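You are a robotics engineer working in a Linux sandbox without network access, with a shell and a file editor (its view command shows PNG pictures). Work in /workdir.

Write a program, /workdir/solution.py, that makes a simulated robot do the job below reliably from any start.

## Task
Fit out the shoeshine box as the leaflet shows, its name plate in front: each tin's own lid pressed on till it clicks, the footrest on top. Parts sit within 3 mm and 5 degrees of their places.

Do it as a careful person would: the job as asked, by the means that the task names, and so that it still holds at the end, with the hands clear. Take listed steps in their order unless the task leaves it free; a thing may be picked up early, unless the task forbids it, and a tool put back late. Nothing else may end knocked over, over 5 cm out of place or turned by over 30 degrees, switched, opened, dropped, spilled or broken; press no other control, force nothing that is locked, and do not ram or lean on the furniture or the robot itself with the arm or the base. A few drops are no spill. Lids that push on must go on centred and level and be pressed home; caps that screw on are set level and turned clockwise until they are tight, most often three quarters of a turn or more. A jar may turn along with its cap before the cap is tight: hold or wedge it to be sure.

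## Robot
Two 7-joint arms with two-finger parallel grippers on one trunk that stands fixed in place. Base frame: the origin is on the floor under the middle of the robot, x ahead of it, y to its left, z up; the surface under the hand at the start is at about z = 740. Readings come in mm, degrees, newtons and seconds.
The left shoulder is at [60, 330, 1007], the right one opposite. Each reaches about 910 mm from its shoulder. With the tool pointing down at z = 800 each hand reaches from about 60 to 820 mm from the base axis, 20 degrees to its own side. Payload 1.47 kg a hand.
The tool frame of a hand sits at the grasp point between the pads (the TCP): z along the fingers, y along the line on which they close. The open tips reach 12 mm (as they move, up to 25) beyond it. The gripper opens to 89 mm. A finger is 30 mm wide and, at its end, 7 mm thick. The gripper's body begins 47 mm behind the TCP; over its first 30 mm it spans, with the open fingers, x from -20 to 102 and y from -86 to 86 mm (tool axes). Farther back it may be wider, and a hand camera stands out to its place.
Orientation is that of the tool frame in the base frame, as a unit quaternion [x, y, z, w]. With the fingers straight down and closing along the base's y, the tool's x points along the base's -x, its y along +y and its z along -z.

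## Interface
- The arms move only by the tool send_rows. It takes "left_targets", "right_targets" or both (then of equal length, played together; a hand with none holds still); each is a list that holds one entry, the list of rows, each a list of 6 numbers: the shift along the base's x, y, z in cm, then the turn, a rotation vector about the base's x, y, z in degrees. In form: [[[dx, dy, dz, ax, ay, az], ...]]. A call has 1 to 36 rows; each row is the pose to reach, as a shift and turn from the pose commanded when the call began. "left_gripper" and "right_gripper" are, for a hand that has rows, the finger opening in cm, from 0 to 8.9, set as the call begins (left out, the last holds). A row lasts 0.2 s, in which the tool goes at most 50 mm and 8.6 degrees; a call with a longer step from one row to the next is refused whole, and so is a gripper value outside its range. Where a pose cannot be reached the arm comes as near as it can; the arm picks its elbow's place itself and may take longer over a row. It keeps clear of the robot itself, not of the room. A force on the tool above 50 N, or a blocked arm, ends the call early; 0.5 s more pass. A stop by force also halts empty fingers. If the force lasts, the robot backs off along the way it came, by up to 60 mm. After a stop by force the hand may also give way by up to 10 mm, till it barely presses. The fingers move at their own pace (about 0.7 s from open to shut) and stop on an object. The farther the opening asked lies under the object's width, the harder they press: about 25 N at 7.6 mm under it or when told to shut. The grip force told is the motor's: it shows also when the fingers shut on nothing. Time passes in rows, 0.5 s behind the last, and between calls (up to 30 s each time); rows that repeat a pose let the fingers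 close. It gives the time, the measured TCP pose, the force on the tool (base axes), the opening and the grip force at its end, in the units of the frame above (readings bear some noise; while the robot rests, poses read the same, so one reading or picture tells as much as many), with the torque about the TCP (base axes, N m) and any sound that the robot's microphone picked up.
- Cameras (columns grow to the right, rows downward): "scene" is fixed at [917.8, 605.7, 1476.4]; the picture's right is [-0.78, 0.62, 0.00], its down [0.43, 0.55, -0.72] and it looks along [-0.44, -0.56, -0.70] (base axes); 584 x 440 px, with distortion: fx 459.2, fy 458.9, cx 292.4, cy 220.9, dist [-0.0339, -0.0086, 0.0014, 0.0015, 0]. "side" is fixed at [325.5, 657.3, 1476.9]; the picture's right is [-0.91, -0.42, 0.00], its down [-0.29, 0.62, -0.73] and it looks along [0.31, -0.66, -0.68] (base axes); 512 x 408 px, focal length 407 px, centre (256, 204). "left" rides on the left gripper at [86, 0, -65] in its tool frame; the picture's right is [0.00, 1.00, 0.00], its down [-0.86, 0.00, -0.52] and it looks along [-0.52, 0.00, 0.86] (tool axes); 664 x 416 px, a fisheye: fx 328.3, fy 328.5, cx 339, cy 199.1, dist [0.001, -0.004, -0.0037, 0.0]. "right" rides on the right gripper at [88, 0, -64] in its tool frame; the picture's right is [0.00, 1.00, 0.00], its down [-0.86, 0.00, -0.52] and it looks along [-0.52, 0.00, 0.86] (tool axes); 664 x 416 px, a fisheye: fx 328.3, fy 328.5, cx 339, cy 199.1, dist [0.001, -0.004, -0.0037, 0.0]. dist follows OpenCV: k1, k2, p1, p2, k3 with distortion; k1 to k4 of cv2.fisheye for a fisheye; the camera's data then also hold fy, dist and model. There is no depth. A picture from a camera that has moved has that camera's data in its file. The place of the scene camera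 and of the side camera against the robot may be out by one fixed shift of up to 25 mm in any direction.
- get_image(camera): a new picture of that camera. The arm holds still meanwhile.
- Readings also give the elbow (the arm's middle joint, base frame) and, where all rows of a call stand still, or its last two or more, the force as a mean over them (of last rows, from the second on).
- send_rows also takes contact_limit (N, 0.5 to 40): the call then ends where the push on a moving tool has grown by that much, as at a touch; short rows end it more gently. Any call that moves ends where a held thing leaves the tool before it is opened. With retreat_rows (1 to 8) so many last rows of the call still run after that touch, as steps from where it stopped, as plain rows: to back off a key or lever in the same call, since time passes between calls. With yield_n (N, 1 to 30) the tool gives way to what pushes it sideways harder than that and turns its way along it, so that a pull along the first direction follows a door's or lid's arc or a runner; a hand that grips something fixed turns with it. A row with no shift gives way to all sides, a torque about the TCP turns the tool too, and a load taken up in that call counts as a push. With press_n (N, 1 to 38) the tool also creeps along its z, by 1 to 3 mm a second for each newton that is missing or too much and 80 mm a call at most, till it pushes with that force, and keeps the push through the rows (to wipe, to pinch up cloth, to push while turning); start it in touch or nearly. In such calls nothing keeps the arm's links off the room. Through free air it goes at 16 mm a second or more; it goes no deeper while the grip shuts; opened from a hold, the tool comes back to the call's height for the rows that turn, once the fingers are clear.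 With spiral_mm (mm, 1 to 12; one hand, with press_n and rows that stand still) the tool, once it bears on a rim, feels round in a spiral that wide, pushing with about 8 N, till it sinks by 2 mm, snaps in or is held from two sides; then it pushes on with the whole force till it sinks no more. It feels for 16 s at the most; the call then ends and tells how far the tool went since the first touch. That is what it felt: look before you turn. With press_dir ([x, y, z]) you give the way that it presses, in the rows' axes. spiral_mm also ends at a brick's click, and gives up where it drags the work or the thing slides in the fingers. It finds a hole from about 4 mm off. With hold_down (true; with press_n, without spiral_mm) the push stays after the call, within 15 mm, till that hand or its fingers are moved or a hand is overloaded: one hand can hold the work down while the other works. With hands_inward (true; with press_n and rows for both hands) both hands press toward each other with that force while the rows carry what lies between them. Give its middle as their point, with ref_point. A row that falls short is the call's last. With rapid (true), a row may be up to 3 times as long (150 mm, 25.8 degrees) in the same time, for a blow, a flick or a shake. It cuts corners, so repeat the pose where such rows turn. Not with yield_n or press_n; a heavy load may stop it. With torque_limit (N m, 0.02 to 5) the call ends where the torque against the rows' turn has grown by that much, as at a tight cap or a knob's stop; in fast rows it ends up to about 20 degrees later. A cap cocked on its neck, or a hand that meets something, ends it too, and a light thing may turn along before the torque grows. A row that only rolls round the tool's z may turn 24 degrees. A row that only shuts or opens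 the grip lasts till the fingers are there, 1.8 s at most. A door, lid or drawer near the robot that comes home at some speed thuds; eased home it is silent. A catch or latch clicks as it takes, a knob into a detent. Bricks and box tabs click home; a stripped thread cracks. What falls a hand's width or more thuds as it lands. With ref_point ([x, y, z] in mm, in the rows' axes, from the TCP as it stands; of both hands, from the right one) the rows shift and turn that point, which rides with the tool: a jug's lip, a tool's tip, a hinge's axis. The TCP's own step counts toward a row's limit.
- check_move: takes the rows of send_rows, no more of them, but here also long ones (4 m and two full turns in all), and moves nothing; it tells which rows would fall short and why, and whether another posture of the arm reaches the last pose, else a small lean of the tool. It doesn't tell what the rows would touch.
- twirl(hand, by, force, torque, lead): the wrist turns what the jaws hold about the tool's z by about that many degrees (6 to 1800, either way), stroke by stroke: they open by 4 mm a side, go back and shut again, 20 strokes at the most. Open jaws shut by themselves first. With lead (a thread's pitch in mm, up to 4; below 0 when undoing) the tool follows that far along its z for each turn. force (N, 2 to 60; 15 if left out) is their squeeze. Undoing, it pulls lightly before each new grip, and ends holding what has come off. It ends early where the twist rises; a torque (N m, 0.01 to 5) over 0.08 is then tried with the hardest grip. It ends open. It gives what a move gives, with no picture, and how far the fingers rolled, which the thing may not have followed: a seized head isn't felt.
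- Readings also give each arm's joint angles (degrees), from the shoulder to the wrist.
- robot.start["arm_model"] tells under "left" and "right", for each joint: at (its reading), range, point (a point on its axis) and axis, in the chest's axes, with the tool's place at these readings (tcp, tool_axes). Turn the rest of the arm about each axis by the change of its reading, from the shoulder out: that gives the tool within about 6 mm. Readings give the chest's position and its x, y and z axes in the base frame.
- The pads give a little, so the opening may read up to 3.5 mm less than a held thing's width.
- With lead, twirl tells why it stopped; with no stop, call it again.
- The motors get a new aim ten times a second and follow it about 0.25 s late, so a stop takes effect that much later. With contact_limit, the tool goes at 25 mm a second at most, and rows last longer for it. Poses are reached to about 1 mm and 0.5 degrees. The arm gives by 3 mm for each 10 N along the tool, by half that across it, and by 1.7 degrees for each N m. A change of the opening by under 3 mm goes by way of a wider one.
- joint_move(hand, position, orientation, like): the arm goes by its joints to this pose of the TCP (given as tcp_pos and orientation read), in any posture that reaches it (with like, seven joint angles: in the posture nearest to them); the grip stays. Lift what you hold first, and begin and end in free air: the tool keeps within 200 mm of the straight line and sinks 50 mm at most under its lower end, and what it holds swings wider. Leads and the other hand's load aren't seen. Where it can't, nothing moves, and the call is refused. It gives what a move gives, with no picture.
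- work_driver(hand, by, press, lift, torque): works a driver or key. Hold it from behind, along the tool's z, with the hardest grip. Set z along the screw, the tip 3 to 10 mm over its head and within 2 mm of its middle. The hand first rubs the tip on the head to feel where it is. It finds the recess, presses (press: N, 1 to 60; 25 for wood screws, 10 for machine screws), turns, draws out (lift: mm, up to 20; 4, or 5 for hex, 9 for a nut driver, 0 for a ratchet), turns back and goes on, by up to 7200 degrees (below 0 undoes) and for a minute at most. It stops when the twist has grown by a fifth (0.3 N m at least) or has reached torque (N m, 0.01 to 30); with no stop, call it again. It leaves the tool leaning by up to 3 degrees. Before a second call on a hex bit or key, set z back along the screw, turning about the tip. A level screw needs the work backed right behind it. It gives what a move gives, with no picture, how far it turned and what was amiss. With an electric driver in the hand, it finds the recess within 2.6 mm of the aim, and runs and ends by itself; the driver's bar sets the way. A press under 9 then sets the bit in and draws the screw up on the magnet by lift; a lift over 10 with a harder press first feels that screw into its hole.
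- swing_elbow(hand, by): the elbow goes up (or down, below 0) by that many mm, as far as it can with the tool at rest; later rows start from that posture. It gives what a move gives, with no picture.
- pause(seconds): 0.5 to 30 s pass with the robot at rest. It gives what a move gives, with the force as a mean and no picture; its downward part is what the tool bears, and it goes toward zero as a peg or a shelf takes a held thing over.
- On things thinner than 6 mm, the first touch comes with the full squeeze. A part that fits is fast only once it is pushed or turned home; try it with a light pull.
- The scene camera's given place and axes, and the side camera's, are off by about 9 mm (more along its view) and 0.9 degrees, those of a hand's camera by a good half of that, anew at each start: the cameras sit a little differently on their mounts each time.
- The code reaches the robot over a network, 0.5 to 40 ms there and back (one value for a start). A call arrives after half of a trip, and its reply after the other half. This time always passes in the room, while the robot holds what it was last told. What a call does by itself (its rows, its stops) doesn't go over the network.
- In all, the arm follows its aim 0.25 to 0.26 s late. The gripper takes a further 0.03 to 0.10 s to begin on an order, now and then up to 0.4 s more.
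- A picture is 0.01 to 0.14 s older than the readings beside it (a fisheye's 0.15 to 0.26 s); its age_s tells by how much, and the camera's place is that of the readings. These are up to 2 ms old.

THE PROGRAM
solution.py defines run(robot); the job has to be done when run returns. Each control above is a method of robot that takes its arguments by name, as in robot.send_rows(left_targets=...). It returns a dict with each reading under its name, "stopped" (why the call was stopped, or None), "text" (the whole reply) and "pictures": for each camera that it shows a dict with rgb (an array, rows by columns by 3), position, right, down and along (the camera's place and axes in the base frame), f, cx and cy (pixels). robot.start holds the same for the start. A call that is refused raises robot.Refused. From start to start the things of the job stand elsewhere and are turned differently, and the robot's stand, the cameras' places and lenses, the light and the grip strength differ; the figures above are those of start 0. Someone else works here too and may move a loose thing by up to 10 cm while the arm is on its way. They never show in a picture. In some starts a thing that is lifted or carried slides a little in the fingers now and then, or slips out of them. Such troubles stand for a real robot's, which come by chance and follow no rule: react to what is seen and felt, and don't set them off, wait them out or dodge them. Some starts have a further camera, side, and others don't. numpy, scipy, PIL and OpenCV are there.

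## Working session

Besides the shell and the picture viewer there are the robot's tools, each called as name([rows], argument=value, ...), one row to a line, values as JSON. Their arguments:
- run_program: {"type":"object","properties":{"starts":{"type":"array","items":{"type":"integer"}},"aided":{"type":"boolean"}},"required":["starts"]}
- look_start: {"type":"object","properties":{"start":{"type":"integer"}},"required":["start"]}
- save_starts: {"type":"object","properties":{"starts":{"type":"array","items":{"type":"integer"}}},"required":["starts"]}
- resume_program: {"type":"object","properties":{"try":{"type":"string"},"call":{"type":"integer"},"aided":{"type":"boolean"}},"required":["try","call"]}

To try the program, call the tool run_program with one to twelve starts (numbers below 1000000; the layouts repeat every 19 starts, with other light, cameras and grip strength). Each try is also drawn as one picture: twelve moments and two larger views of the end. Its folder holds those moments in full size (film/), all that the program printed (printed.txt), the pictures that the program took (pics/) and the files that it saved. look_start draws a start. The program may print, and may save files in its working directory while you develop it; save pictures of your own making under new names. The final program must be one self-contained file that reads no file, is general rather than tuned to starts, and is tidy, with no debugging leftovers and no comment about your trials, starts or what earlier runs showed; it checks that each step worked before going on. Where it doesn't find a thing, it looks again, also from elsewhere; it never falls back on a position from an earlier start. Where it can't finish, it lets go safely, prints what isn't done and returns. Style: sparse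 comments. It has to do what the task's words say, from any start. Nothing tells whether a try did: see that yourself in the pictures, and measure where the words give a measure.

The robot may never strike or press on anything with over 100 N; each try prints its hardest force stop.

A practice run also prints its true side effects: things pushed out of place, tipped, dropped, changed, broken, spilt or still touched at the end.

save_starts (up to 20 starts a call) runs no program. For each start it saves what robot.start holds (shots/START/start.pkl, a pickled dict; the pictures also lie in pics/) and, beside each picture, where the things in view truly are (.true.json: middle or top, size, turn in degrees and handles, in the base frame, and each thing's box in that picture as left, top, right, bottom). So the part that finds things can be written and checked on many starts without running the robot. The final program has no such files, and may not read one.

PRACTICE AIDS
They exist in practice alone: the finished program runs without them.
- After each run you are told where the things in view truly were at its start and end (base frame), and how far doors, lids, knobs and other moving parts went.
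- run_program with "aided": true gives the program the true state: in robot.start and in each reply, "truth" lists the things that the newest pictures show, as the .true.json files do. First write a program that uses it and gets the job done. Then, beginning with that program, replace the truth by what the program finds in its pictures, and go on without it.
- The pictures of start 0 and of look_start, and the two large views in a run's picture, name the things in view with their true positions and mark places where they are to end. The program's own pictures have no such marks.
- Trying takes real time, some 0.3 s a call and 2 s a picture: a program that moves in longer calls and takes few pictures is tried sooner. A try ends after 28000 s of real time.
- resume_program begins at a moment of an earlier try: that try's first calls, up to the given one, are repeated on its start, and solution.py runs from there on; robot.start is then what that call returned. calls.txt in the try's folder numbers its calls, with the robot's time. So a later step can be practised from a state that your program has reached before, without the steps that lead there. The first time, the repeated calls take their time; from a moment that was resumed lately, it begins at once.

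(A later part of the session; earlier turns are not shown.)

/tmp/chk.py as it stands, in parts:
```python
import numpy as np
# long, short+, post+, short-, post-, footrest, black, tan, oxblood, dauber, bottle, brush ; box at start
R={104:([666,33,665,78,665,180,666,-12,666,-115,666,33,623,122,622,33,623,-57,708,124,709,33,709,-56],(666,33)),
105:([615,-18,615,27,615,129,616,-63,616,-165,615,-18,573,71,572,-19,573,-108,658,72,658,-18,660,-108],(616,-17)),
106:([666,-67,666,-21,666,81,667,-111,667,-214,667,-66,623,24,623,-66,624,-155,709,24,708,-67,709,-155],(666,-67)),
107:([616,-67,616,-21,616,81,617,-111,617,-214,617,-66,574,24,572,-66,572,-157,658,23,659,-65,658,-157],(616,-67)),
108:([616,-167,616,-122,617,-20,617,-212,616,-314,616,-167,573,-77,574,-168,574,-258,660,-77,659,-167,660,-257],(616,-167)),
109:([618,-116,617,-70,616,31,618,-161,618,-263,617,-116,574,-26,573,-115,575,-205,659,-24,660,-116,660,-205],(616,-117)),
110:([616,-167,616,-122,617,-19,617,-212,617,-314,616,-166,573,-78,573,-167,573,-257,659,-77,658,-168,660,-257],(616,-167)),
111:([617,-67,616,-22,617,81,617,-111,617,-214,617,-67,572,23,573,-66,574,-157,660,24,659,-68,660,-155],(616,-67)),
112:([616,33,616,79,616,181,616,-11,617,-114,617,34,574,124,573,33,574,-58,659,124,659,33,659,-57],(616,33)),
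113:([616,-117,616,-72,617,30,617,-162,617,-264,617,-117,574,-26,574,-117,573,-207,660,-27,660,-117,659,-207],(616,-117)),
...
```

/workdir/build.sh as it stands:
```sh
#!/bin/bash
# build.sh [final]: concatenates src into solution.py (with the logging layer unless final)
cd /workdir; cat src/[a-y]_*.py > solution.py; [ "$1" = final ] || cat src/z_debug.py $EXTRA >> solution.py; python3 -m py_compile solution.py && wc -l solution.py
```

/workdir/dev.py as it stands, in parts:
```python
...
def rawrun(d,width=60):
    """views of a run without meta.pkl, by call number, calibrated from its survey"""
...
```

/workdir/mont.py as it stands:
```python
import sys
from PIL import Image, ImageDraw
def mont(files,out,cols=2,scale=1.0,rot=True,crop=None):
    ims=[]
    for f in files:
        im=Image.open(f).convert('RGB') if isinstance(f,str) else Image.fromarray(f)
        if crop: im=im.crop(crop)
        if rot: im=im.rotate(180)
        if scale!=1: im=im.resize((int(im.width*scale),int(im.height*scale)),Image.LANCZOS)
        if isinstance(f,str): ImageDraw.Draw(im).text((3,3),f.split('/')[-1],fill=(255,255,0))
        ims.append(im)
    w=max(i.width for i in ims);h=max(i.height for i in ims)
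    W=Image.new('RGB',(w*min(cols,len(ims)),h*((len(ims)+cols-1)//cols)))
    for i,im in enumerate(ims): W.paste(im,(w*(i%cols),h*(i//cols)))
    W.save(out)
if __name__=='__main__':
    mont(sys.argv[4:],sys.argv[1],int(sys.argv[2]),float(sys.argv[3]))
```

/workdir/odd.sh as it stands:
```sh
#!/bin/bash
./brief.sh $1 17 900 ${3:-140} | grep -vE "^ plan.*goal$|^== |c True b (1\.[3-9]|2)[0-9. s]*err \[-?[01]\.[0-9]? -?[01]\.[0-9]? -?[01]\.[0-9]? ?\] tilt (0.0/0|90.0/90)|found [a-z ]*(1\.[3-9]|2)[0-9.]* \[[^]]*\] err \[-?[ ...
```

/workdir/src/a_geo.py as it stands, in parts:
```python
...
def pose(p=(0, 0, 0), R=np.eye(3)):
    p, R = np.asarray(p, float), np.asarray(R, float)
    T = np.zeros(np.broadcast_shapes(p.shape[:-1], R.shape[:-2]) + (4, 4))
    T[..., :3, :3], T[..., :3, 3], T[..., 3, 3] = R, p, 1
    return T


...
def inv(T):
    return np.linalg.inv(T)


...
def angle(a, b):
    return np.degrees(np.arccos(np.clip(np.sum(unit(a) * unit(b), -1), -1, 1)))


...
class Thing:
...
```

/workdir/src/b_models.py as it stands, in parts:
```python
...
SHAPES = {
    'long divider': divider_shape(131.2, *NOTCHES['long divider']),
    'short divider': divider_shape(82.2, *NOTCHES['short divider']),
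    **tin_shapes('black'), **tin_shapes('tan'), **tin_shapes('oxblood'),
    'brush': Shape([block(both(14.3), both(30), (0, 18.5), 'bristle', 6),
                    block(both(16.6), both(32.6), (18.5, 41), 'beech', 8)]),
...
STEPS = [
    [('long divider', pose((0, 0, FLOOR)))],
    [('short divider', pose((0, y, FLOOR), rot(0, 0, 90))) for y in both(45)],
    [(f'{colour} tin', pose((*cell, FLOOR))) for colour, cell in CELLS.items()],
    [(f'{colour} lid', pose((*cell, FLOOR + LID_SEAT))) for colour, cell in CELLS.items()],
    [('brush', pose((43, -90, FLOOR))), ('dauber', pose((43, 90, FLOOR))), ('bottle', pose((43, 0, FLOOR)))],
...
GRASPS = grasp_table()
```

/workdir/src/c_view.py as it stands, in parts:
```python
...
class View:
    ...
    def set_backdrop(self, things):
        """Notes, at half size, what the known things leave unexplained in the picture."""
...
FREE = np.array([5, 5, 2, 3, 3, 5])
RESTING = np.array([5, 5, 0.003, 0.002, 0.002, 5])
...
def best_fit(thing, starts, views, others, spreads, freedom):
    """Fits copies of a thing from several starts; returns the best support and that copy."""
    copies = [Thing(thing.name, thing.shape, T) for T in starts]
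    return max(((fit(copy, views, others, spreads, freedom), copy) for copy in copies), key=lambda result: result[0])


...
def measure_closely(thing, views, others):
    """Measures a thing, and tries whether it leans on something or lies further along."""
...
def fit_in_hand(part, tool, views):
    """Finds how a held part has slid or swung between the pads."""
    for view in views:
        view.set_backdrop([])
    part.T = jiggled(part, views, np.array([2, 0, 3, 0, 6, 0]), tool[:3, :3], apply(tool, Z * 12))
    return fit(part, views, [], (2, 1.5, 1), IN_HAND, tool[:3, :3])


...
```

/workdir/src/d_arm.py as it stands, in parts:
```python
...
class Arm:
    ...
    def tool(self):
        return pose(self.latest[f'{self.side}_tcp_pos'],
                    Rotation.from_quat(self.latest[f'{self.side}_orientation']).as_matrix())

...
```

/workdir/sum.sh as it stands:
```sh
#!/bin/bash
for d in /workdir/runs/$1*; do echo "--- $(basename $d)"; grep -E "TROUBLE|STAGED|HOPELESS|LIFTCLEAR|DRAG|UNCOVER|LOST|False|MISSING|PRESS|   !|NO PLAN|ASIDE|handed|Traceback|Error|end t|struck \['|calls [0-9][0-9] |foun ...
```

run_program(starts=[121,122,123,125,126], aided=true)

```text
start 121: the program ran to its end; ended at 1001 s after 588 calls; force stops 0; side effects: none; picture: runs/035_start121/film.png
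truly, at the start (base frame, mm): long divider middle [751.0, -67.0, 769.0], turned -90.0 degrees; short divider middle [731.0, 268.0, 769.0], turned -90.0 degrees; footrest post middle [418.0, 150.0, 753.0], turned 55.0 degrees; short divider middle [731.0, -402.0, 769.0], turned -90.0 degrees; footrest post middle [425.0, -319.0, 752.0], turned -159.0 degrees; footrest middle [471.0, -67.0, 757.0], turned -90.0 degrees; small black polish tin middle [507.0, 357.0, 759.0], turned -18.0 degrees; small tan polish tin middle [501.0, 236.0, 759.0], turned -90.0 degrees; small oxblood polish tin middle [517.0, 167.0, 759.0], turned 116.0 degrees; wax dauber middle [812.0, 259.0, 783.0], turned 72.0 degrees; shoe white bottle middle [310.0, 305.0, 786.0], turned -40.0 degrees; small buffing brush middle [340.0, -77.0, 761.0], turned 159.0 degrees; small black polish lid middle [501.0, -370.0, 754.0], turned -90.0 degrees; small tan polish lid middle [501.0, -288.0, 754.0], turned -90.0 degrees; small oxblood polish lid middle [501.0, -452.0, 754.0], turned -90.0 degrees; shoeshine box middle [616.0, -67.0, 774.0], turned -90.0 degrees
truly, at the end (base frame, mm): long divider middle [616.0, -68.0, 777.0], turned -90.0 degrees; short divider middle [615.0, -22.0, 777.0], turned 0.0 degrees; footrest post middle [615.0, 80.0, 834.0], turned 0.0 degrees; short divider middle [616.0, -113.0, 777.0], turned 0.0 degrees; footrest post middle [616.0, -215.0, 834.0], turned -180.0 degrees; footrest middle [615.0, -67.0, 900.0], turned -90.0 degrees; small black polish tin middle [572.0, 22.0, 767.0], turned -57.0 degrees; small tan polish tin middle [573.0, -68.0, 767.0], turned -125.0 degrees; small oxblood polish tin middle [573.0, -159.0, 767.0], turned 112.0 degrees; wax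 dauber middle [658.0, 22.0, 791.0], turned 16.0 degrees; shoe white bottle middle [658.0, -67.0, 803.0], turned 54.0 degrees; small buffing brush middle [659.0, -158.0, 778.0], turned -90.0 degrees; small black polish lid middle [572.0, 22.0, 775.0], turned -40.0 degrees; small tan polish lid middle [573.0, -68.0, 775.0], turned -32.0 degrees; small oxblood polish lid middle [573.0, -159.0, 775.0], turned -31.0 degrees
The box is fitted out.

start 122: the program ran to its end; ended at 987 s after 564 calls; force stops 0; side effects: none; picture: runs/035_start122/film.png
truly, at the start (base frame, mm): long divider middle [801.0, -17.0, 769.0], turned -90.0 degrees; short divider middle [781.0, 318.0, 769.0], turned -90.0 degrees; footrest post middle [437.0, 257.0, 751.0], turned 70.0 degrees; short divider middle [781.0, -352.0, 769.0], turned -90.0 degrees; footrest post middle [662.0, -222.0, 826.0], turned 80.0 degrees; footrest middle [521.0, -17.0, 757.0], turned -90.0 degrees; small black polish tin middle [435.0, 426.0, 750.0], turned -176.0 degrees; small tan polish tin middle [551.0, 286.0, 759.0], turned -90.0 degrees; small oxblood polish tin middle [551.0, 204.0, 759.0], turned -90.0 degrees; wax dauber middle [714.0, 340.0, 783.0], turned 163.0 degrees; shoe white bottle middle [686.0, 259.0, 795.0], turned 5.0 degrees; small buffing brush middle [350.0, -170.0, 761.0], turned 102.0 degrees; small black polish lid middle [551.0, -320.0, 754.0], turned -90.0 degrees; small tan polish lid middle [551.0, -238.0, 754.0], turned -90.0 degrees; small oxblood polish lid middle [537.0, -447.0, 754.0], turned 13.0 degrees; shoeshine box middle [666.0, -17.0, 774.0], turned -90.0 degrees
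truly, at the end (base frame, mm): long divider middle [666.0, -17.0, 777.0], turned -90.0 degrees; short divider middle [666.0, 29.0, 777.0], turned 0.0 degrees; footrest post middle [666.0, 131.0, 834.0], turned 0.0 degrees; short divider middle [666.0, -62.0, 777.0], turned 0.0 degrees; footrest post middle [666.0, -164.0, 834.0], turned 0.0 degrees; footrest middle [666.0, -17.0, 900.0], turned -90.0 degrees; small black polish tin middle [623.0, 73.0, 767.0], turned 126.0 degrees; small tan polish tin middle [623.0, -18.0, 767.0], turned -124.0 degrees; small oxblood polish tin middle [623.0, -107.0, 767.0], turned -114.0 degrees; wax dauber middle [709.0, 74.0, 791.0], turned 84.0 degrees; shoe white bottle middle [709.0, -17.0, 803.0], turned -16.0 degrees; small buffing brush middle [709.0, -106.0, 778.0], turned 90.0 degrees; small black polish lid middle [623.0, 73.0, 775.0], turned -39.0 degrees; small tan polish lid middle [623.0, -18.0, 775.0], turned -86.0 degrees; small oxblood polish lid middle [623.0, -107.0, 775.0], turned 67.0 degrees
The box is fitted out.

start 123: the program ran to its end; ended at 972 s after 567 calls; force stops 0; side effects: none; picture: runs/035_start123/film.png
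truly, at the start (base frame, mm): long divider middle [801.0, 33.0, 769.0], turned -90.0 degrees; short divider middle [781.0, 368.0, 769.0], turned -90.0 degrees; footrest post middle [670.0, 485.0, 755.0], turned -16.0 degrees; short divider middle [781.0, -302.0, 769.0], turned -90.0 degrees; footrest post middle [625.0, -341.0, 755.0], turned 165.0 degrees; footrest middle [521.0, 33.0, 757.0], turned -90.0 degrees; small black polish tin middle [551.0, 418.0, 759.0], turned -90.0 degrees; small tan polish tin middle [551.0, 336.0, 759.0], turned -90.0 degrees; small oxblood polish tin middle [551.0, 254.0, 759.0], turned -90.0 degrees; wax dauber middle [452.0, 155.0, 774.0], turned -21.0 degrees; shoe white bottle middle [556.0, 527.0, 786.0], turned 125.0 degrees; small buffing brush middle [721.0, -279.0, 770.0], turned 60.0 degrees; small black polish lid middle [551.0, -270.0, 754.0], turned -90.0 degrees; small tan polish lid middle [551.0, -188.0, 754.0], turned -90.0 degrees; small oxblood polish lid middle [557.0, -436.0, 750.0], turned 61.0 degrees; shoeshine box middle [666.0, 33.0, 774.0], turned -90.0 degrees
truly, at the end (base frame, mm): long divider middle [666.0, 34.0, 777.0], turned -90.0 degrees; short divider middle [665.0, 79.0, 777.0], turned 180.0 degrees; footrest post middle [666.0, 182.0, 834.0], turned 0.0 degrees; short divider middle [665.0, -10.0, 777.0], turned 180.0 degrees; footrest post middle [666.0, -113.0, 834.0], turned 180.0 degrees; footrest middle [666.0, 34.0, 900.0], turned -90.0 degrees; small black polish tin middle [623.0, 126.0, 767.0], turned -148.0 degrees; small tan polish tin middle [622.0, 35.0, 767.0], turned -134.0 degrees; small oxblood polish tin middle [622.0, -56.0, 767.0], turned -123.0 degrees; wax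 dauber middle [708.0, 124.0, 791.0], turned -16.0 degrees; shoe white bottle middle [708.0, 35.0, 803.0], turned -14.0 degrees; small buffing brush middle [708.0, -56.0, 778.0], turned 90.0 degrees; small black polish lid middle [623.0, 126.0, 775.0], turned -161.0 degrees; small tan polish lid middle [622.0, 35.0, 775.0], turned -56.0 degrees; small oxblood polish lid middle [622.0, -56.0, 775.0], turned -163.0 degrees; slat middle [338.0, -782.0, 756.0], turned -90.0 degrees
The box is fitted out.

start 125: the program ran to its end; ended at 1066 s after 631 calls; force stops 0; side effects: none; picture: runs/035_start125/film.png
truly, at the start (base frame, mm): long divider middle [801.0, -67.0, 769.0], turned -90.0 degrees; short divider middle [781.0, 268.0, 769.0], turned -90.0 degrees; footrest post middle [403.0, 76.0, 746.0], turned 134.0 degrees; short divider middle [781.0, -402.0, 769.0], turned -90.0 degrees; footrest post middle [463.0, -472.0, 752.0], turned -145.0 degrees; footrest middle [521.0, -67.0, 757.0], turned -90.0 degrees; small black polish tin middle [558.0, 403.0, 755.0], turned -85.0 degrees; small tan polish tin middle [570.0, 247.0, 759.0], turned 23.0 degrees; small oxblood polish tin middle [551.0, 154.0, 759.0], turned -90.0 degrees; wax dauber middle [707.0, 218.0, 783.0], turned -150.0 degrees; shoe white bottle middle [423.0, 363.0, 757.0], turned -90.0 degrees; small buffing brush middle [636.0, -386.0, 770.0], turned -65.0 degrees; small black polish lid middle [551.0, -370.0, 754.0], turned -90.0 degrees; small tan polish lid middle [551.0, -288.0, 754.0], turned -90.0 degrees; small oxblood polish lid middle [541.0, -465.0, 754.0], turned 47.0 degrees; shoeshine box middle [666.0, -67.0, 774.0], turned -90.0 degrees
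truly, at the end (base frame, mm): long divider middle [666.0, -67.0, 777.0], turned -90.0 degrees; short divider middle [666.0, -22.0, 777.0], turned 0.0 degrees; footrest post middle [667.0, 80.0, 834.0], turned 0.0 degrees; short divider middle [667.0, -112.0, 777.0], turned 0.0 degrees; footrest post middle [666.0, -215.0, 834.0], turned -180.0 degrees; footrest middle [667.0, -66.0, 900.0], turned -90.0 degrees; small tan polish tin middle [623.0, -67.0, 767.0], turned -18.0 degrees; small oxblood polish tin middle [623.0, -157.0, 767.0], turned -97.0 degrees; wax dauber middle [709.0, 22.0, 791.0], turned 127.0 degrees; shoe white bottle middle [708.0, -66.0, 803.0], turned 14.0 degrees; small buffing brush middle [709.0, -158.0, 778.0], turned 90.0 degrees; small black polish lid middle [624.0, 21.0, 775.0], turned -44.0 degrees; small tan polish lid middle [623.0, -67.0, 775.0], turned 34.0 degrees; small oxblood polish lid middle [623.0, -157.0, 775.0], turned -162.0 degrees
the bottle is no longer where it was
The box is fitted out.

start 126: the program ran to its end; ended at 1182 s after 675 calls; force stops 0; side effects: none; picture: runs/035_start126/film.png
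truly, at the start (base frame, mm): long divider middle [751.0, -67.0, 769.0], turned -90.0 degrees; short divider middle [731.0, 268.0, 769.0], turned -90.0 degrees; footrest post middle [801.0, 294.0, 755.0], turned -27.0 degrees; short divider middle [731.0, -402.0, 769.0], turned -90.0 degrees; footrest post middle [625.0, -491.0, 755.0], turned 14.0 degrees; footrest middle [471.0, -67.0, 757.0], turned -90.0 degrees; small black polish tin middle [493.0, 338.0, 759.0], turned 77.0 degrees; small tan polish tin middle [500.0, 249.0, 759.0], turned -91.0 degrees; small oxblood polish tin middle [501.0, 154.0, 759.0], turned -90.0 degrees; wax dauber middle [747.0, 120.0, 783.0], turned -54.0 degrees; shoe white bottle middle [635.0, 252.0, 795.0], turned -88.0 degrees; small buffing brush middle [587.0, -335.0, 770.0], turned 58.0 degrees; small black polish lid middle [501.0, -370.0, 754.0], turned -90.0 degrees; small tan polish lid middle [501.0, -288.0, 754.0], turned -90.0 degrees; small oxblood polish lid middle [501.0, -452.0, 754.0], turned -90.0 degrees; shoeshine box middle [616.0, -67.0, 774.0], turned -90.0 degrees
truly, at the end (base frame, mm): long divider middle [617.0, -67.0, 777.0], turned -90.0 degrees; short divider middle [616.0, -22.0, 777.0], turned 0.0 degrees; footrest post middle [616.0, 81.0, 834.0], turned 0.0 degrees; short divider middle [617.0, -112.0, 777.0], turned 0.0 degrees; footrest post middle [617.0, -214.0, 834.0], turned -180.0 degrees; footrest middle [617.0, -67.0, 900.0], turned -90.0 degrees; small black polish tin middle [573.0, 22.0, 767.0], turned 25.0 degrees; small tan polish tin middle [573.0, -68.0, 767.0], turned -126.0 degrees; small oxblood polish tin middle [574.0, -157.0, 767.0], turned -92.0 degrees; wax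 dauber middle [660.0, 23.0, 791.0], turned -99.0 degrees; shoe white bottle middle [659.0, -66.0, 803.0], turned 153.0 degrees; small buffing brush middle [660.0, -158.0, 778.0], turned 90.0 degrees; small black polish lid middle [573.0, 22.0, 775.0], turned -33.0 degrees; small tan polish lid middle [573.0, -68.0, 775.0], turned -57.0 degrees; small oxblood polish lid middle [574.0, -157.0, 775.0], turned -31.0 degrees
the black tin is no longer where it was
the bottle slipped out of the fingers
the post slipped out of the fingers
The box is fitted out.
```

```bash
cd /workdir && ./build.sh final; ./sum.sh 035 150 14; for s in 123 122; do grep -A7 "^== long divider pic" runs/035_start$s/log.txt | head -8 | cut -c1-150; done; grep "^  box 3" runs/035_start125/log.txt | awk '{print $4}' | paste -sd' '; echo; grep -h -A5 "^== long divider pic" runs/02[3-9]*/log.txt runs/035*/log.txt | grep "hold prior" | sed -E 's/  hold prior err //; s/ pic.*//' | head -40 | paste -sd'|'
```

```text
2028 solution.py
--- 035_start121
end t 1251 cpu 110 calls 588 pics 154
--- 035_start122
 confirm False belief -0.35 support 0.03 err [ 66.9 -11.1   0.8] tilt 0.0/0
 LOST dauber last fit 0.03 pic 104 call 377
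end t 1207 cpu 113 calls 564 pics 160
--- 035_start123
end t 1183 cpu 106 calls 567 pics 154
--- 035_start125
 plan left cost 11.3 w 34 gap 7.0 at [17.5  0.  48.8] tilt 17>75 az -105 wrist [ 418.   28. -146.   25.] [278.  68. 140.  94.] Stances
 LOST bottle last fit 0.15 pic 113 call 453
 TROUBLE the bottle is no longer where it was call 453 pic 113
 plan left cost 8.6 w 34 gap 7.0 at [14.4  0.  30. ] tilt 6>60 az 73 wrist [400.  40.  19.  10.] [107.  92. -59.  49.] Meeting
  handed over [-19. -27.  -1. 134.  -0.  73. -20.] [ -2.  -9.  30. 129.  43.  42.  42.]
end t 1262 cpu 122 calls 631 pics 163
--- 035_start126
 LOST black tin last fit 0.03 pic 49 call 161
 TROUBLE the black tin is no longer where it was call 161 pic 49
   ! 431 left [646.7 111.5 922.8] J [16. 26.  6. 91. -6. 55. 14.] ['stopped in row 10 (left hand): the held thing left the tool; the commanded pose is
 TROUBLE the bottle slipped out of the fingers call 432 pic 120
 LOST bottle last fit 0.83 pic 120 call 432
 seat bottle False support 0.22 0.26 off [0.3 0.3] err [ -2.8 -11.5   0. ] tilt 0.3/0
   ! 541 right [ 620.5 -331.9  855.1] J [-24.  37.  10.  92.  38.  74. -61.] ['stopped in row 18 (right hand): the held thing left the tool; the comma
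 TROUBLE the post slipped out of the fingers call 542 pic 152
 LOST post last fit 0.66 pic 152 call 542
end t 1459 cpu 132 calls 675 pics 192
== long divider pic 22 call 55 t 249
 confirm True belief 1.60 support 0.78 err [ 0.1  1.  -0. ] tilt 0.0/0 yaw -0.0
   check_move 'every row is in reach'
 plan left cost 3.3 w 6 gap 7.0 at [ 0.  70.9 52.6] tilt 26>24 az 90 wrist [ 10.  59. -87.  26.] [106.  49. -81.  32.] goal
  gripped 6.3 hover support 0.74 call 71
  hold prior err [ 0.1  0.8 -0.2] tilt 0.2/0 yaw -0.0 pic 26
  box 1 views 0.69 moved [0.  0.2] err [-0.2  1.  -0. ] tilt 0.0/0 yaw -0.0
  inserted True [ 0.6 -0.  -0.5] calls 3 from call 80
== long divider pic 22 call 55 t 250
 confirm True belief 1.55 support 0.74 err [0.5 0.5 0. ] tilt 0.0/0 yaw 0.1
   check_move 'every row is in reach'
 plan right cost 4.2 w 6 gap 7.0 at [ 0.  70.9 52.6] tilt 26>24 az 90 wrist [  6.  61. -91.  25.] [101.  49. -98.  32.] goal
  gripped 6.4 hover support 0.73 call 69
  hold prior err [ 0.4 -0.3  0.2] tilt 0.1/1 yaw -0.5 pic 26
  box 1 views 0.64 moved [0.8 0.6] err [ 1.1  0.5 -0. ] tilt 0.0/0 yaw 0.0
  inserted True [ 0.3  0.3 -0.6] calls 3 from call 77
0.64 0.64 0.72 0.73 0.73 0.64 0.61 0.65 0.63 0.61 0.69 0.62 0.64 0.68 0.66

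[-0.3  0.1 -0.6] tilt 0.3/1 yaw 0.2|[0.2 0.7 1. ] tilt 0.3/1 yaw 0.0|[ 0.4 -1.2  0.2] tilt 0.2/0 yaw 0.0|[-0.   0.4  0.3] tilt 0.1/0 yaw 0.1|[0.6 0.1 0.4] tilt 0.3/1 yaw -0.3|[ 0.3  0.3 -0.1] tilt 0.2/1 yaw 0.0|[-0.2 -0.4  1.1] tilt 0.3/1 yaw -0.4|[0.4 0.2 0.8] tilt 0.1/0 yaw 0.1|[-0.3  0.3 -0.1] tilt 45.0/45 | fit 0.67 err [0.5 0.4 0. ] tilt 45.0/45 |[ 0.8  0.2 -0.3] tilt 0.1/1 yaw 0.1|[-0.7  0.3 -1.1] tilt 0.3/1 yaw 0.3|[0.3 0.4 0.3] tilt 0.2/0 yaw 0.1|[ 0.3  0.1 -0.4] tilt 0.5/0 yaw -0.1|[ 0.   0.2 -0.4] tilt 0.2/0 yaw -0.0|[-0.6 -0.6 -0.1] tilt 45.2/49 | fit 0.52 err [-0.3 -0.9 -0.4] tilt 45.2/49 |[-0.   0.5 -0.9] tilt 0.4/1 yaw 0.0|[-0.  -0.   0.5] tilt 0.3/0 yaw 0.3|[ 0.5 -0.1 -0. ] tilt 0.1/0 yaw -0.2|[-0.4  0.4 -0.3] tilt 0.5/1 yaw 0.3|[ 0.5  0.3 -0.1] tilt 0.2/0 yaw 0.4|[-0.2  1.  -0.3] tilt 0.2/0 yaw -0.1|[ 0.1  0.6 -0.5] tilt 0.5/0 yaw 0.4|[-0.2 -0.  -0.8] tilt 0.2/1 yaw -0.2|[ 0.8 -0.1 -0.1] tilt 0.4/0 yaw 0.3|[ 0.3 -0.4 -0.3] tilt 0.1/0 yaw 0.2|[-0.1  0.1  4.3] tilt 0.4/3 yaw -0.0|[ 0.4 -0.3  0.2] tilt 0.1/1 yaw -0.5|[ 0.1  0.8 -0.2] tilt 0.2/0 yaw -0.0|[0.7 0.7 0.4] tilt 0.3/1 yaw 0.1|[ 0.4 -0.3  0.4] tilt 0.1/0 yaw -0.1
```

```bash
cd /workdir && cat > t42.py <<'EOF'
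from dev import *
view,K,bench,box,sup,mounts,_=rawrun('034_start123'); print(box.T[:3,3],sup)
g=[g for g in GRASPS['long divider'] if np.linalg.norm(g.T[:3,3]-(0,70.9,52.6))<0.3]
def held(vs,tool):
    out=[]
    for G in g:
        d=Thing('long divider',SHAPES['long divider'],tool@inv(G.T)); s=fit_in_hand(d,tool,vs); H=inv(d.T)@tool
        out.append((s,H[:3,3],angle(H[:3,2],-Z),d.centre))
    return max(out,key=lambda o:o[0])
a,b=view(180,6),view(181,54); print('handover',held([a,b],a.tool))
v=view(94,6); print('over box',held([v],v.tool),'tool',v.tool[:3,3]); 
for k in (87,94):
    v=view(k,6 if k==94 else 20); s,t=best_fit(box,[box.T],[v],[bench],(3,2,1.5,1),RESTING); print(k,'box',s,t.T[:3,3])
d=Thing('long divider',SHAPES['long divider'],pose((801,33,749)))
for ks in ((74,76,78),(87,)):
    vs=[view(k,89) for k in ks]; [v.set_backdrop([bench,box]) for v in vs]; print(ks,measure_closely(d,vs,[bench,box]),d.centre)
view,K,bench,box,sup,mounts,_=rawrun('034_start126')
seats=[(n,s) for st in STEPS for n,s in st]; box.T=pose((616.5,-67.7,749)); inside=[Thing(n,SHAPES[n],box.T@s) for n,s in seats[:3]]
for c,xy in (('black',(574,22.5)),('tan',(573,-68)),('oxblood',(574,-158))):
    lid=Thing(f'{c} lid',SHAPES[f'{c} lid'],pose((*xy,770))); vs=[v for v in map(view,K[60:120]) if abs(np.linalg.norm(v.eye-lid.centre)-168)<12 and np.linalg.norm(v.tool[:2,3]-xy)<35][-3:]
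    s,t=best_fit(lid,[lid.T],vs,[box,*inside],(3,2,1.5,1),FREE); print(c,len(vs),round(s,2),t.centre,'tilt %.1f'%angle(t.T[:3,2],Z))
EOF
OMP_NUM_THREADS=1 python3 t42.py
```

```text
[665.81  33.75 749.  ] 0.6788215682704806
handover (np.float64(0.5683991210978815), array([-0.  , 68.46, 54.61]), np.float64(14.695342851862215), array([473.42,   5.2 , 958.04]))
over box (np.float64(0.7164983413892888), array([-0.01, 77.56, 59.66]), np.float64(22.3085939406918), array([666.42,  26.03, 845.05])) tool [665.55 104.77 882.27]
87 box 0.6197792324346053 [666.01  34.35 749.  ]
94 box 0.6059284435788814 [665.97  33.88 749.  ]
(74, 76, 78) 0.7945015696524975 [801.14  34.06 769.  ]
(87,) 0.7780070078573186 [801.27  33.35 769.  ]
black 3 0.75 [573.96  22.73 776.75] tilt 1.7
tan 3 0.79 [573.34 -67.77 775.85] tilt 1.4
oxblood 3 0.78 [ 574.13 -158.18  775.53] tilt 1.8
```

```bash
cd /workdir && cat exp/lidpress.py; cat runs/030_start101/printed.txt | cut -c1-220 | head -30; cat runs/030_start101/log.txt | cut -c1-200 | head -20; grep -A16 "^== black lid" runs/029_start101/log.txt | cut -c1-160 | head -20; grep -h "pushed" runs/02[369]*/log.txt runs/035*/log.txt | awk '{print $2, $NF}' | sort | uniq -c
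```

```text
def run(robot):
    latest = dict(robot.start); latest.setdefault('arm_model', {s: {'point': [[60, 330 * k, 0]]} for s, k in (('left', 1), ('right', -1))})
    arm = Arm(robot, 'right', latest)
    def show(tag):
        r = robot.get_image(camera='right'); L = [t for t in r['truth'] if 'black' in t['name']]
        print(tag, arm.tool[:3, 3], [(t['centre'], t['tilt'], t['foot_top_z']) for t in L]); return L
    lid = show('before')[-1]
    tool = pose(np.array(lid['centre']) + Z * (5 + tip_of(0)), arm.tool[:3, :3])
    arm.go([raised(tool, 30)], 12, **arm.opening(0))
    for force in (12, 22, 30):
        r = arm.note(robot.send_rows(**arm.rows(arm.line(arm.tool, raised(tool, -10), 3)), contact_limit=force))
        print(force, (arm.tool - tool)[:3, 3], extra(r))
    arm.go([raised(tool, 40)], 12, **arm.opening(60)); show('after')
before [572.2  23.2 823.4] [([575.0, 25.0, 767.0], 0, [757.0, 777.0]), ([575.0, 26.0, 776.0], 0, [771.0, 781.0])]
12 [0.5 1.4 0.5] []
22 [1.1 1.6 0. ] []
30 [ 2.1  2.2 -0.2] []
after [571.5  21.6 825.1] [([574.0, 24.0, 767.0], 0, [757.0, 777.0]), ([574.0, 24.0, 776.0], 0, [771.0, 781.0])]
== black lid pic 70 call 255 t 712
 confirm True belief 2.10 support 0.79 err [-0.2  0.3 -0. ] tilt 0.0/0
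 plan right cost 1.0 w 51.4 gap 7.0 at [ 0.   0.  24.4] tilt 0>0 az 45 wrist [282.  38.  -7.   0.] [ 99.  51. -10.   0.] goal
  gripped 52.3 hover support 0.81 call 267
  hold prior err [-0.2  0.3 -0.9] tilt 0.2/1 | fit 0.74 err [0.3 0.9 0.8] tilt 0.6/1  pic 74
  box 1 views 0.75 moved [-1.3  0.2] err [-1.4  0.6 -0. ] tilt 0.0/0 yaw 0.1
  pushed False [ 0.9  0.5 -8.6] calls 3
   snap in send_rows 278
== closed black tin pic 75 call 279 t 744
  box 3 views 0.73 moved [-0.2 -0.3] err [-0.3  0.1  0. ] tilt 0.0/0 yaw 0.1
 seat closed black tin False support 0.62 0.62 off [1.6 0. ] err [-0.7 -0.5 -1. ] tilt 0.0/0
 confirm True belief 1.51 support 0.68 err [-0.5  0.6 -1. ] tilt 0.0/0
 plan left cost 1.6 w 51.4 gap 3.0 at [ 0.   0.  37.4] tilt 0>0 az -45 wrist [126.  48.  14.   0.] [126.  48.  14.   0.] goal
  gripped 52.1 hover support 0.54 call 295
  hold prior err [ 0.   0.8 -0.9] tilt 0.1/0 | fit 0.69 err [ 0.9 -0.1  1.6] tilt 3.0/0 taken pic 79
  box 1 views 0.75 moved [-0.   0.9] err [-0.4  1.   0. ] tilt 0.0/0 yaw -0.2
  set_down True [-0.2  0.   2.8] calls 1
      2 False 3
      1 True 1
     59 True 2
      2 True 3
```

```bash
cd /workdir && ./build.sh final && cp solution.py final_036.py && diff final_031.py solution.py | head -50
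```

```text
2028 solution.py
917c917
<     """The rough place of the box, near a pose or anywhere on the board."""
---
>     """The rough place of the box, near a pose or anywhere on the board, by ever finer scans round the best poses."""
920c920
<     best, scans = near, [((12, 12, 1.5), (17, 17, 3))]
---
>     best, scans = [near], [((12, 12, 1.5), (17, 17, 3), 1)]
922,924c922,924
<         best = pose((600, 0, BOARD_Z))
<         scans = [((200, 300, 30), (21, 31, 5)), ((20, 20, 10), (9, 9, 9)), ((5, 5, 2.5), (7, 7, 5))]
<     for span, count in scans:
---
>         best = [pose((600, 0, BOARD_Z))]
>         scans = [((200, 300, 30), (21, 31, 7), 80), ((8, 8, 4), (5, 5, 5), 10), ((3, 3, 1), (5, 5, 3), 1)]
>     for span, count, keep in scans:
926,929c926,929
<         poses = best @ pose(np.c_[x, y, 0 * x], rot(np.outer(yaw, Z)))
<         colour, outline, sight = rate(BOX, poses, views, 0.5 if near is None else 1)
<         best = poses[np.argmax((colour + 4 * outline) * (sight + 0.5))]
<     return best
---
>         batches = [T @ pose(np.c_[x, y, 0 * x], rot(np.outer(yaw, Z))) for T in best]
>         colour, outline, sight = np.hstack([rate(BOX, poses, views, 0.5 if keep > 1 else 1) for poses in batches])
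>         best = np.concatenate(batches)[np.argsort(-(colour + 4 * outline) * (sight + 0.5))[:keep]]
>     return best[0]
1658a1659
>             unmoved = (box, support), self.box_in(wide)
1660c1661
<             box, support = max(self.box_in(wide), self.box_in(views), key=lambda result: result[1])
---
>             box, support = max(*unmoved, self.box_in(wide), self.box_in(views), key=lambda result: result[1])
```

run_program(starts=[128,129,130,131,132,133])

```text
start 128: the program ran to its end; ended at 1380 s after 807 calls; force stops 0; side effects: none; picture: runs/036_start128/film.png
truly, at the start (base frame, mm): long divider middle [751.0, -117.0, 769.0], turned -90.0 degrees; short divider middle [731.0, 218.0, 769.0], turned -90.0 degrees; footrest post middle [689.0, 282.0, 826.0], turned 60.0 degrees; short divider middle [731.0, -452.0, 769.0], turned -90.0 degrees; footrest post middle [350.0, -235.0, 746.0], turned 21.0 degrees; footrest middle [471.0, -117.0, 757.0], turned -90.0 degrees; small black polish tin middle [482.0, 281.0, 759.0], turned 24.0 degrees; small tan polish tin middle [501.0, 186.0, 759.0], turned -90.0 degrees; small oxblood polish tin middle [501.0, 104.0, 759.0], turned -90.0 degrees; wax dauber middle [632.0, 226.0, 783.0], turned 46.0 degrees; shoe white bottle middle [832.0, 204.0, 795.0], turned -35.0 degrees; small buffing brush middle [589.0, -483.0, 770.0], turned -111.0 degrees; small black polish lid middle [501.0, -420.0, 754.0], turned -90.0 degrees; small tan polish lid middle [521.0, -338.0, 754.0], turned -24.0 degrees; small oxblood polish lid middle [501.0, -502.0, 754.0], turned -90.0 degrees; shoeshine box middle [616.0, -117.0, 774.0], turned -90.0 degrees
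truly, at the end (base frame, mm): long divider middle [617.0, -117.0, 777.0], turned -90.0 degrees; short divider middle [617.0, -72.0, 777.0], turned 0.0 degrees; footrest post middle [617.0, 31.0, 834.0], turned 180.0 degrees; short divider middle [617.0, -162.0, 777.0], turned 0.0 degrees; footrest post middle [616.0, -264.0, 834.0], turned -180.0 degrees; footrest middle [617.0, -117.0, 900.0], turned -90.0 degrees; small black polish tin middle [573.0, -28.0, 767.0], turned -7.0 degrees; small tan polish tin middle [574.0, -117.0, 767.0], turned -115.0 degrees; small oxblood polish tin middle [574.0, -206.0, 767.0], turned -91.0 degrees; wax dauber middle [660.0, -28.0, 791.0], turned -75.0 degrees; shoe white bottle middle [660.0, -118.0, 803.0], turned -126.0 degrees; small buffing brush middle [659.0, -207.0, 778.0], turned -90.0 degrees; small black polish lid middle [573.0, -28.0, 775.0], turned -27.0 degrees; small tan polish lid middle [574.0, -117.0, 775.0], turned 21.0 degrees; small oxblood polish lid middle [574.0, -206.0, 775.0], turned -24.0 degrees
the brush slipped out of the fingers
the post does not go into its place
The box is fitted out.

start 129: the program ran to its end; ended at 1089 s after 619 calls; force stops 0; side effects: none; picture: runs/036_start129/film.png
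truly, at the start (base frame, mm): long divider middle [751.0, -167.0, 769.0], turned -90.0 degrees; short divider middle [731.0, 168.0, 769.0], turned -90.0 degrees; footrest post middle [845.0, 94.0, 757.0], turned -137.0 degrees; short divider middle [731.0, -502.0, 769.0], turned -90.0 degrees; footrest post middle [338.0, -403.0, 746.0], turned -16.0 degrees; footrest middle [471.0, -167.0, 757.0], turned -90.0 degrees; small black polish tin middle [494.0, 234.0, 759.0], turned -30.0 degrees; small tan polish tin middle [490.0, 128.0, 759.0], turned -124.0 degrees; small oxblood polish tin middle [501.0, 54.0, 759.0], turned -90.0 degrees; wax dauber middle [810.0, 197.0, 783.0], turned -71.0 degrees; shoe white bottle middle [608.0, 281.0, 795.0], turned 121.0 degrees; small buffing brush middle [587.0, -399.0, 770.0], turned -174.0 degrees; small black polish lid middle [501.0, -470.0, 754.0], turned -90.0 degrees; small tan polish lid middle [501.0, -388.0, 754.0], turned -90.0 degrees; small oxblood polish lid middle [487.0, -598.0, 754.0], turned 99.0 degrees; shoeshine box middle [616.0, -167.0, 774.0], turned -90.0 degrees
truly, at the end (base frame, mm): long divider middle [616.0, -167.0, 777.0], turned -90.0 degrees; short divider middle [616.0, -121.0, 777.0], turned 0.0 degrees; footrest post middle [616.0, -19.0, 834.0], turned 0.0 degrees; short divider middle [615.0, -211.0, 777.0], turned 0.0 degrees; footrest post middle [616.0, -315.0, 834.0], turned 180.0 degrees; footrest middle [616.0, -166.0, 900.0], turned -90.0 degrees; small black polish tin middle [574.0, -76.0, 767.0], turned -65.0 degrees; small tan polish tin middle [574.0, -166.0, 767.0], turned -38.0 degrees; small oxblood polish tin middle [573.0, -257.0, 767.0], turned -93.0 degrees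; wax dauber middle [658.0, -75.0, 791.0], turned -131.0 degrees; shoe white bottle middle [658.0, -166.0, 803.0], turned 105.0 degrees; small buffing brush middle [659.0, -257.0, 778.0], turned -90.0 degrees; small black polish lid middle [574.0, -76.0, 775.0], turned -22.0 degrees; small tan polish lid middle [574.0, -166.0, 775.0], turned 48.0 degrees; small oxblood polish lid middle [573.0, -257.0, 775.0], turned 176.0 degrees; shoeshine box middle [616.0, -167.0, 774.0], turned -90.0 degrees
The box is fitted out.

start 130: the program ran to its end; ended at 1018 s after 582 calls; force stops 0; side effects: none; picture: runs/036_start130/film.png
truly, at the start (base frame, mm): long divider middle [751.0, -67.0, 769.0], turned -90.0 degrees; short divider middle [731.0, 268.0, 769.0], turned -90.0 degrees; footrest post middle [465.0, 301.0, 755.0], turned 103.0 degrees; short divider middle [731.0, -402.0, 769.0], turned -90.0 degrees; footrest post middle [695.0, -449.0, 755.0], turned 13.0 degrees; footrest middle [471.0, -67.0, 757.0], turned -90.0 degrees; small black polish tin middle [482.0, 367.0, 759.0], turned -118.0 degrees; small tan polish tin middle [501.0, 236.0, 759.0], turned -90.0 degrees; small oxblood polish tin middle [501.0, 154.0, 759.0], turned -90.0 degrees; wax dauber middle [580.0, 277.0, 783.0], turned 78.0 degrees; shoe white bottle middle [812.0, 292.0, 795.0], turned -60.0 degrees; small buffing brush middle [411.0, -527.0, 761.0], turned -82.0 degrees; small black polish lid middle [501.0, -370.0, 754.0], turned -90.0 degrees; small tan polish lid middle [501.0, -288.0, 754.0], turned -90.0 degrees; small oxblood polish lid middle [500.0, -477.0, 754.0], turned 52.0 degrees; shoeshine box middle [616.0, -67.0, 774.0], turned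 -90.0 degrees
truly, at the end (base frame, mm): long divider middle [617.0, -67.0, 777.0], turned -90.0 degrees; short divider middle [617.0, -21.0, 777.0], turned 0.0 degrees; footrest post middle [617.0, 81.0, 834.0], turned 0.0 degrees; short divider middle [617.0, -112.0, 777.0], turned 0.0 degrees; footrest post middle [617.0, -214.0, 834.0], turned -180.0 degrees; footrest middle [617.0, -67.0, 900.0], turned -90.0 degrees; small black polish tin middle [574.0, 23.0, 767.0], turned -112.0 degrees; small tan polish tin middle [574.0, -67.0, 767.0], turned -127.0 degrees; small oxblood polish tin middle [575.0, -157.0, 767.0], turned -91.0 degrees; wax dauber middle [660.0, 24.0, 791.0], turned 61.0 degrees; shoe white bottle middle [659.0, -67.0, 803.0], turned -125.0 degrees; small buffing brush middle [660.0, -156.0, 778.0], turned 90.0 degrees; small black polish lid middle [574.0, 23.0, 775.0], turned -32.0 degrees; small tan polish lid middle [574.0, -67.0, 775.0], turned -43.0 degrees; small oxblood polish lid middle [575.0, -157.0, 775.0], turned 118.0 degrees
The box is fitted out.

start 131: the program ran to its end; ended at 1159 s after 659 calls; force stops 0; side effects: none; picture: runs/036_start131/film.png
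truly, at the start (base frame, mm): long divider middle [751.0, 33.0, 769.0], turned -90.0 degrees; short divider middle [731.0, 368.0, 769.0], turned -90.0 degrees; footrest post middle [601.0, 237.0, 826.0], turned 16.0 degrees; short divider middle [731.0, -302.0, 769.0], turned -90.0 degrees; footrest post middle [636.0, -421.0, 754.0], turned 111.0 degrees; footrest middle [471.0, 33.0, 757.0], turned -90.0 degrees; small black polish tin middle [501.0, 418.0, 759.0], turned -90.0 degrees; small tan polish tin middle [501.0, 336.0, 759.0], turned -90.0 degrees; small oxblood polish tin middle [487.0, 263.0, 759.0], turned 127.0 degrees; wax dauber middle [407.0, 330.0, 774.0], turned -83.0 degrees; shoe white bottle middle [826.0, 316.0, 795.0], turned -117.0 degrees; small buffing brush middle [793.0, -378.0, 770.0], turned 74.0 degrees; small black polish lid middle [508.0, -264.0, 754.0], turned 32.0 degrees; small tan polish lid middle [501.0, -188.0, 754.0], turned -90.0 degrees; small oxblood polish lid middle [515.0, -404.0, 754.0], turned -128.0 degrees; shoeshine box middle [616.0, 33.0, 774.0], turned -90.0 degrees
truly, at the end (base frame, mm): long divider middle [616.0, 33.0, 777.0], turned -90.0 degrees; short divider middle [617.0, 79.0, 777.0], turned 180.0 degrees; footrest post middle [616.0, 181.0, 834.0], turned 0.0 degrees; short divider middle [617.0, -11.0, 777.0], turned 180.0 degrees; footrest post middle [616.0, -114.0, 834.0], turned -179.0 degrees; footrest middle [617.0, 34.0, 900.0], turned -90.0 degrees; small black polish tin middle [573.0, 124.0, 767.0], turned -146.0 degrees; small tan polish tin middle [574.0, 34.0, 767.0], turned -135.0 degrees; small oxblood polish tin middle [573.0, -57.0, 767.0], turned 120.0 degrees; wax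 dauber middle [659.0, 123.0, 791.0], turned -101.0 degrees; shoe white bottle middle [659.0, 34.0, 803.0], turned 180.0 degrees; small buffing brush middle [659.0, -56.0, 778.0], turned 90.0 degrees; small black polish lid middle [573.0, 124.0, 775.0], turned 68.0 degrees; small tan polish lid middle [574.0, 34.0, 775.0], turned -59.0 degrees; small oxblood polish lid middle [573.0, -57.0, 775.0], turned -72.0 degrees; slat middle [288.0, -782.0, 756.0], turned -90.0 degrees
the bottle slipped out of the fingers
the post slipped out of the fingers
the post slipped out of the fingers
The box is fitted out.

start 132: the program ran to its end; ended at 975 s after 558 calls; force stops 0; side effects: none; picture: runs/036_start132/film.png
truly, at the start (base frame, mm): long divider middle [751.0, -117.0, 769.0], turned -90.0 degrees; short divider middle [731.0, 218.0, 769.0], turned -90.0 degrees; footrest post middle [374.0, -93.0, 746.0], turned -2.0 degrees; short divider middle [731.0, -452.0, 769.0], turned -90.0 degrees; footrest post middle [441.0, -473.0, 755.0], turned -109.0 degrees; footrest middle [471.0, -117.0, 757.0], turned -90.0 degrees; small black polish tin middle [501.0, 268.0, 759.0], turned -90.0 degrees; small tan polish tin middle [501.0, 186.0, 759.0], turned -90.0 degrees; small oxblood polish tin middle [501.0, 104.0, 759.0], turned -90.0 degrees; wax dauber middle [520.0, 415.0, 757.0], turned -145.0 degrees; shoe white bottle middle [652.0, 392.0, 757.0], turned 178.0 degrees; small buffing brush middle [389.0, -314.0, 761.0], turned 110.0 degrees; small black polish lid middle [501.0, -420.0, 754.0], turned -90.0 degrees; small tan polish lid middle [513.0, -343.0, 754.0], turned -170.0 degrees; small oxblood polish lid middle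 [491.0, -545.0, 754.0], turned 113.0 degrees; shoeshine box middle [616.0, -117.0, 774.0], turned -90.0 degrees
truly, at the end (base frame, mm): long divider middle [616.0, -117.0, 777.0], turned -90.0 degrees; short divider middle [616.0, -72.0, 777.0], turned 0.0 degrees; footrest post middle [616.0, 31.0, 834.0], turned 180.0 degrees; short divider middle [617.0, -162.0, 777.0], turned 0.0 degrees; footrest post middle [617.0, -264.0, 834.0], turned -180.0 degrees; footrest middle [617.0, -116.0, 900.0], turned -90.0 degrees; small black polish tin middle [573.0, -28.0, 767.0], turned -131.0 degrees; small tan polish tin middle [574.0, -118.0, 767.0], turned -115.0 degrees; small oxblood polish tin middle [573.0, -208.0, 767.0], turned -88.0 degrees; wax dauber middle [660.0, -27.0, 791.0], turned -96.0 degrees; shoe white bottle middle [659.0, -117.0, 803.0], turned 55.0 degrees; small buffing brush middle [660.0, -207.0, 778.0], turned -90.0 degrees; small black polish lid middle [573.0, -28.0, 775.0], turned -27.0 degrees; small tan polish lid middle [574.0, -118.0, 775.0], turned -128.0 degrees; small oxblood polish lid middle [573.0, -208.0, 775.0], turned -136.0 degrees
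The box is fitted out.

start 133: the program ran to its end; ended at 1084 s after 641 calls; force stops 0; side effects: none; picture: runs/036_start133/film.png
truly, at the start (base frame, mm): long divider middle [751.0, -67.0, 769.0], turned -90.0 degrees; short divider middle [731.0, 268.0, 769.0], turned -90.0 degrees; footrest post middle [600.0, 250.0, 755.0], turned -149.0 degrees; short divider middle [731.0, -402.0, 769.0], turned -90.0 degrees; footrest post middle [469.0, -549.0, 746.0], turned -85.0 degrees; footrest middle [471.0, -67.0, 757.0], turned -90.0 degrees; small black polish tin middle [518.0, 359.0, 759.0], turned 172.0 degrees; small tan polish tin middle [501.0, 236.0, 759.0], turned -90.0 degrees; small oxblood polish tin middle [501.0, 154.0, 759.0], turned -90.0 degrees; wax dauber middle [563.0, 194.0, 783.0], turned -38.0 degrees; shoe white bottle middle [828.0, 276.0, 795.0], turned 84.0 degrees; small buffing brush middle [642.0, -380.0, 770.0], turned -17.0 degrees; small black polish lid middle [520.0, -375.0, 754.0], turned -50.0 degrees; small tan polish lid middle [501.0, -288.0, 754.0], turned -90.0 degrees; small oxblood polish lid middle [501.0, -452.0, 754.0], turned -90.0 degrees; shoeshine box middle [616.0, -67.0, 774.0], turned -90.0 degrees
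truly, at the end (base frame, mm): long divider middle [617.0, -67.0, 777.0], turned -90.0 degrees; short divider middle [617.0, -22.0, 777.0], turned 0.0 degrees; footrest post middle [616.0, 81.0, 834.0], turned 0.0 degrees; short divider middle [617.0, -111.0, 777.0], turned 0.0 degrees; footrest post middle [617.0, -214.0, 834.0], turned 180.0 degrees; footrest middle [617.0, -66.0, 900.0], turned -90.0 degrees; small black polish tin middle [574.0, 24.0, 767.0], turned 124.0 degrees; small tan polish tin middle [573.0, -67.0, 767.0], turned -123.0 degrees; small oxblood polish tin middle [573.0, -157.0, 767.0], turned -111.0 degrees; wax dauber middle [659.0, 23.0, 791.0], turned -45.0 degrees; shoe white bottle middle [660.0, -68.0, 803.0], turned -19.0 degrees; small buffing brush middle [659.0, -156.0, 778.0], turned 90.0 degrees; small black polish lid middle [574.0, 24.0, 775.0], turned -7.0 degrees; small tan polish lid middle [573.0, -67.0, 775.0], turned -93.0 degrees; small oxblood polish lid middle [573.0, -157.0, 775.0], turned -34.0 degrees
the fingers missed the tan lid
The box is fitted out.
```

```bash
cd /workdir
python3 - <<'EOF'
s=open('/tmp/chk.py').read(); tail=s[s.index("N='long"):]
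open('/workdir/chk.py','w').write('''import numpy as np
# long, short+, post+, short-, post-, footrest, black, tan, oxblood, dauber, bottle, brush ; box at start
R={128:([617,-117,617,-72,617,31,617,-162,616,-264,617,-117,573,-28,574,-117,574,-206,660,-28,660,-118,659,-207],(616,-117)),
129:([616,-167,616,-121,616,-19,615,-211,616,-315,616,-166,574,-76,574,-166,573,-257,658,-75,658,-166,659,-257],(616,-167)),
130:([617,-67,617,-21,617,81,617,-112,617,-214,617,-67,574,23,574,-67,575,-157,660,24,659,-67,660,-156],(616,-67)),
131:([616,33,617,79,616,181,617,-11,616,-114,617,34,573,124,574,34,573,-57,659,123,659,34,659,-56],(616,33)),
132:([616,-117,616,-72,616,31,617,-162,617,-264,617,-116,573,-28,574,-118,573,-208,660,-27,659,-117,660,-207],(616,-117)),
133:([617,-67,617,-22,616,81,617,-111,617,-214,617,-66,574,24,573,-67,573,-157,659,23,660,-68,659,-156],(616,-67)),
#MORE
}
'''+tail)
EOF
python3 chk.py
```

```text
128 box shift 0.8 turn -0.2 | worst 1.7 black
129 box shift 0.5 turn -0.1 | worst 1.8 dauber
130 box shift 1.1 turn 0.0 | worst 1.1 oxblood
131 box shift 0.8 turn 0.0 | worst 0.8 long
132 box shift 0.6 turn 0.2 | worst 1.4 oxblood
133 box shift 1.0 turn 0.2 | worst 1.6 bottle
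```

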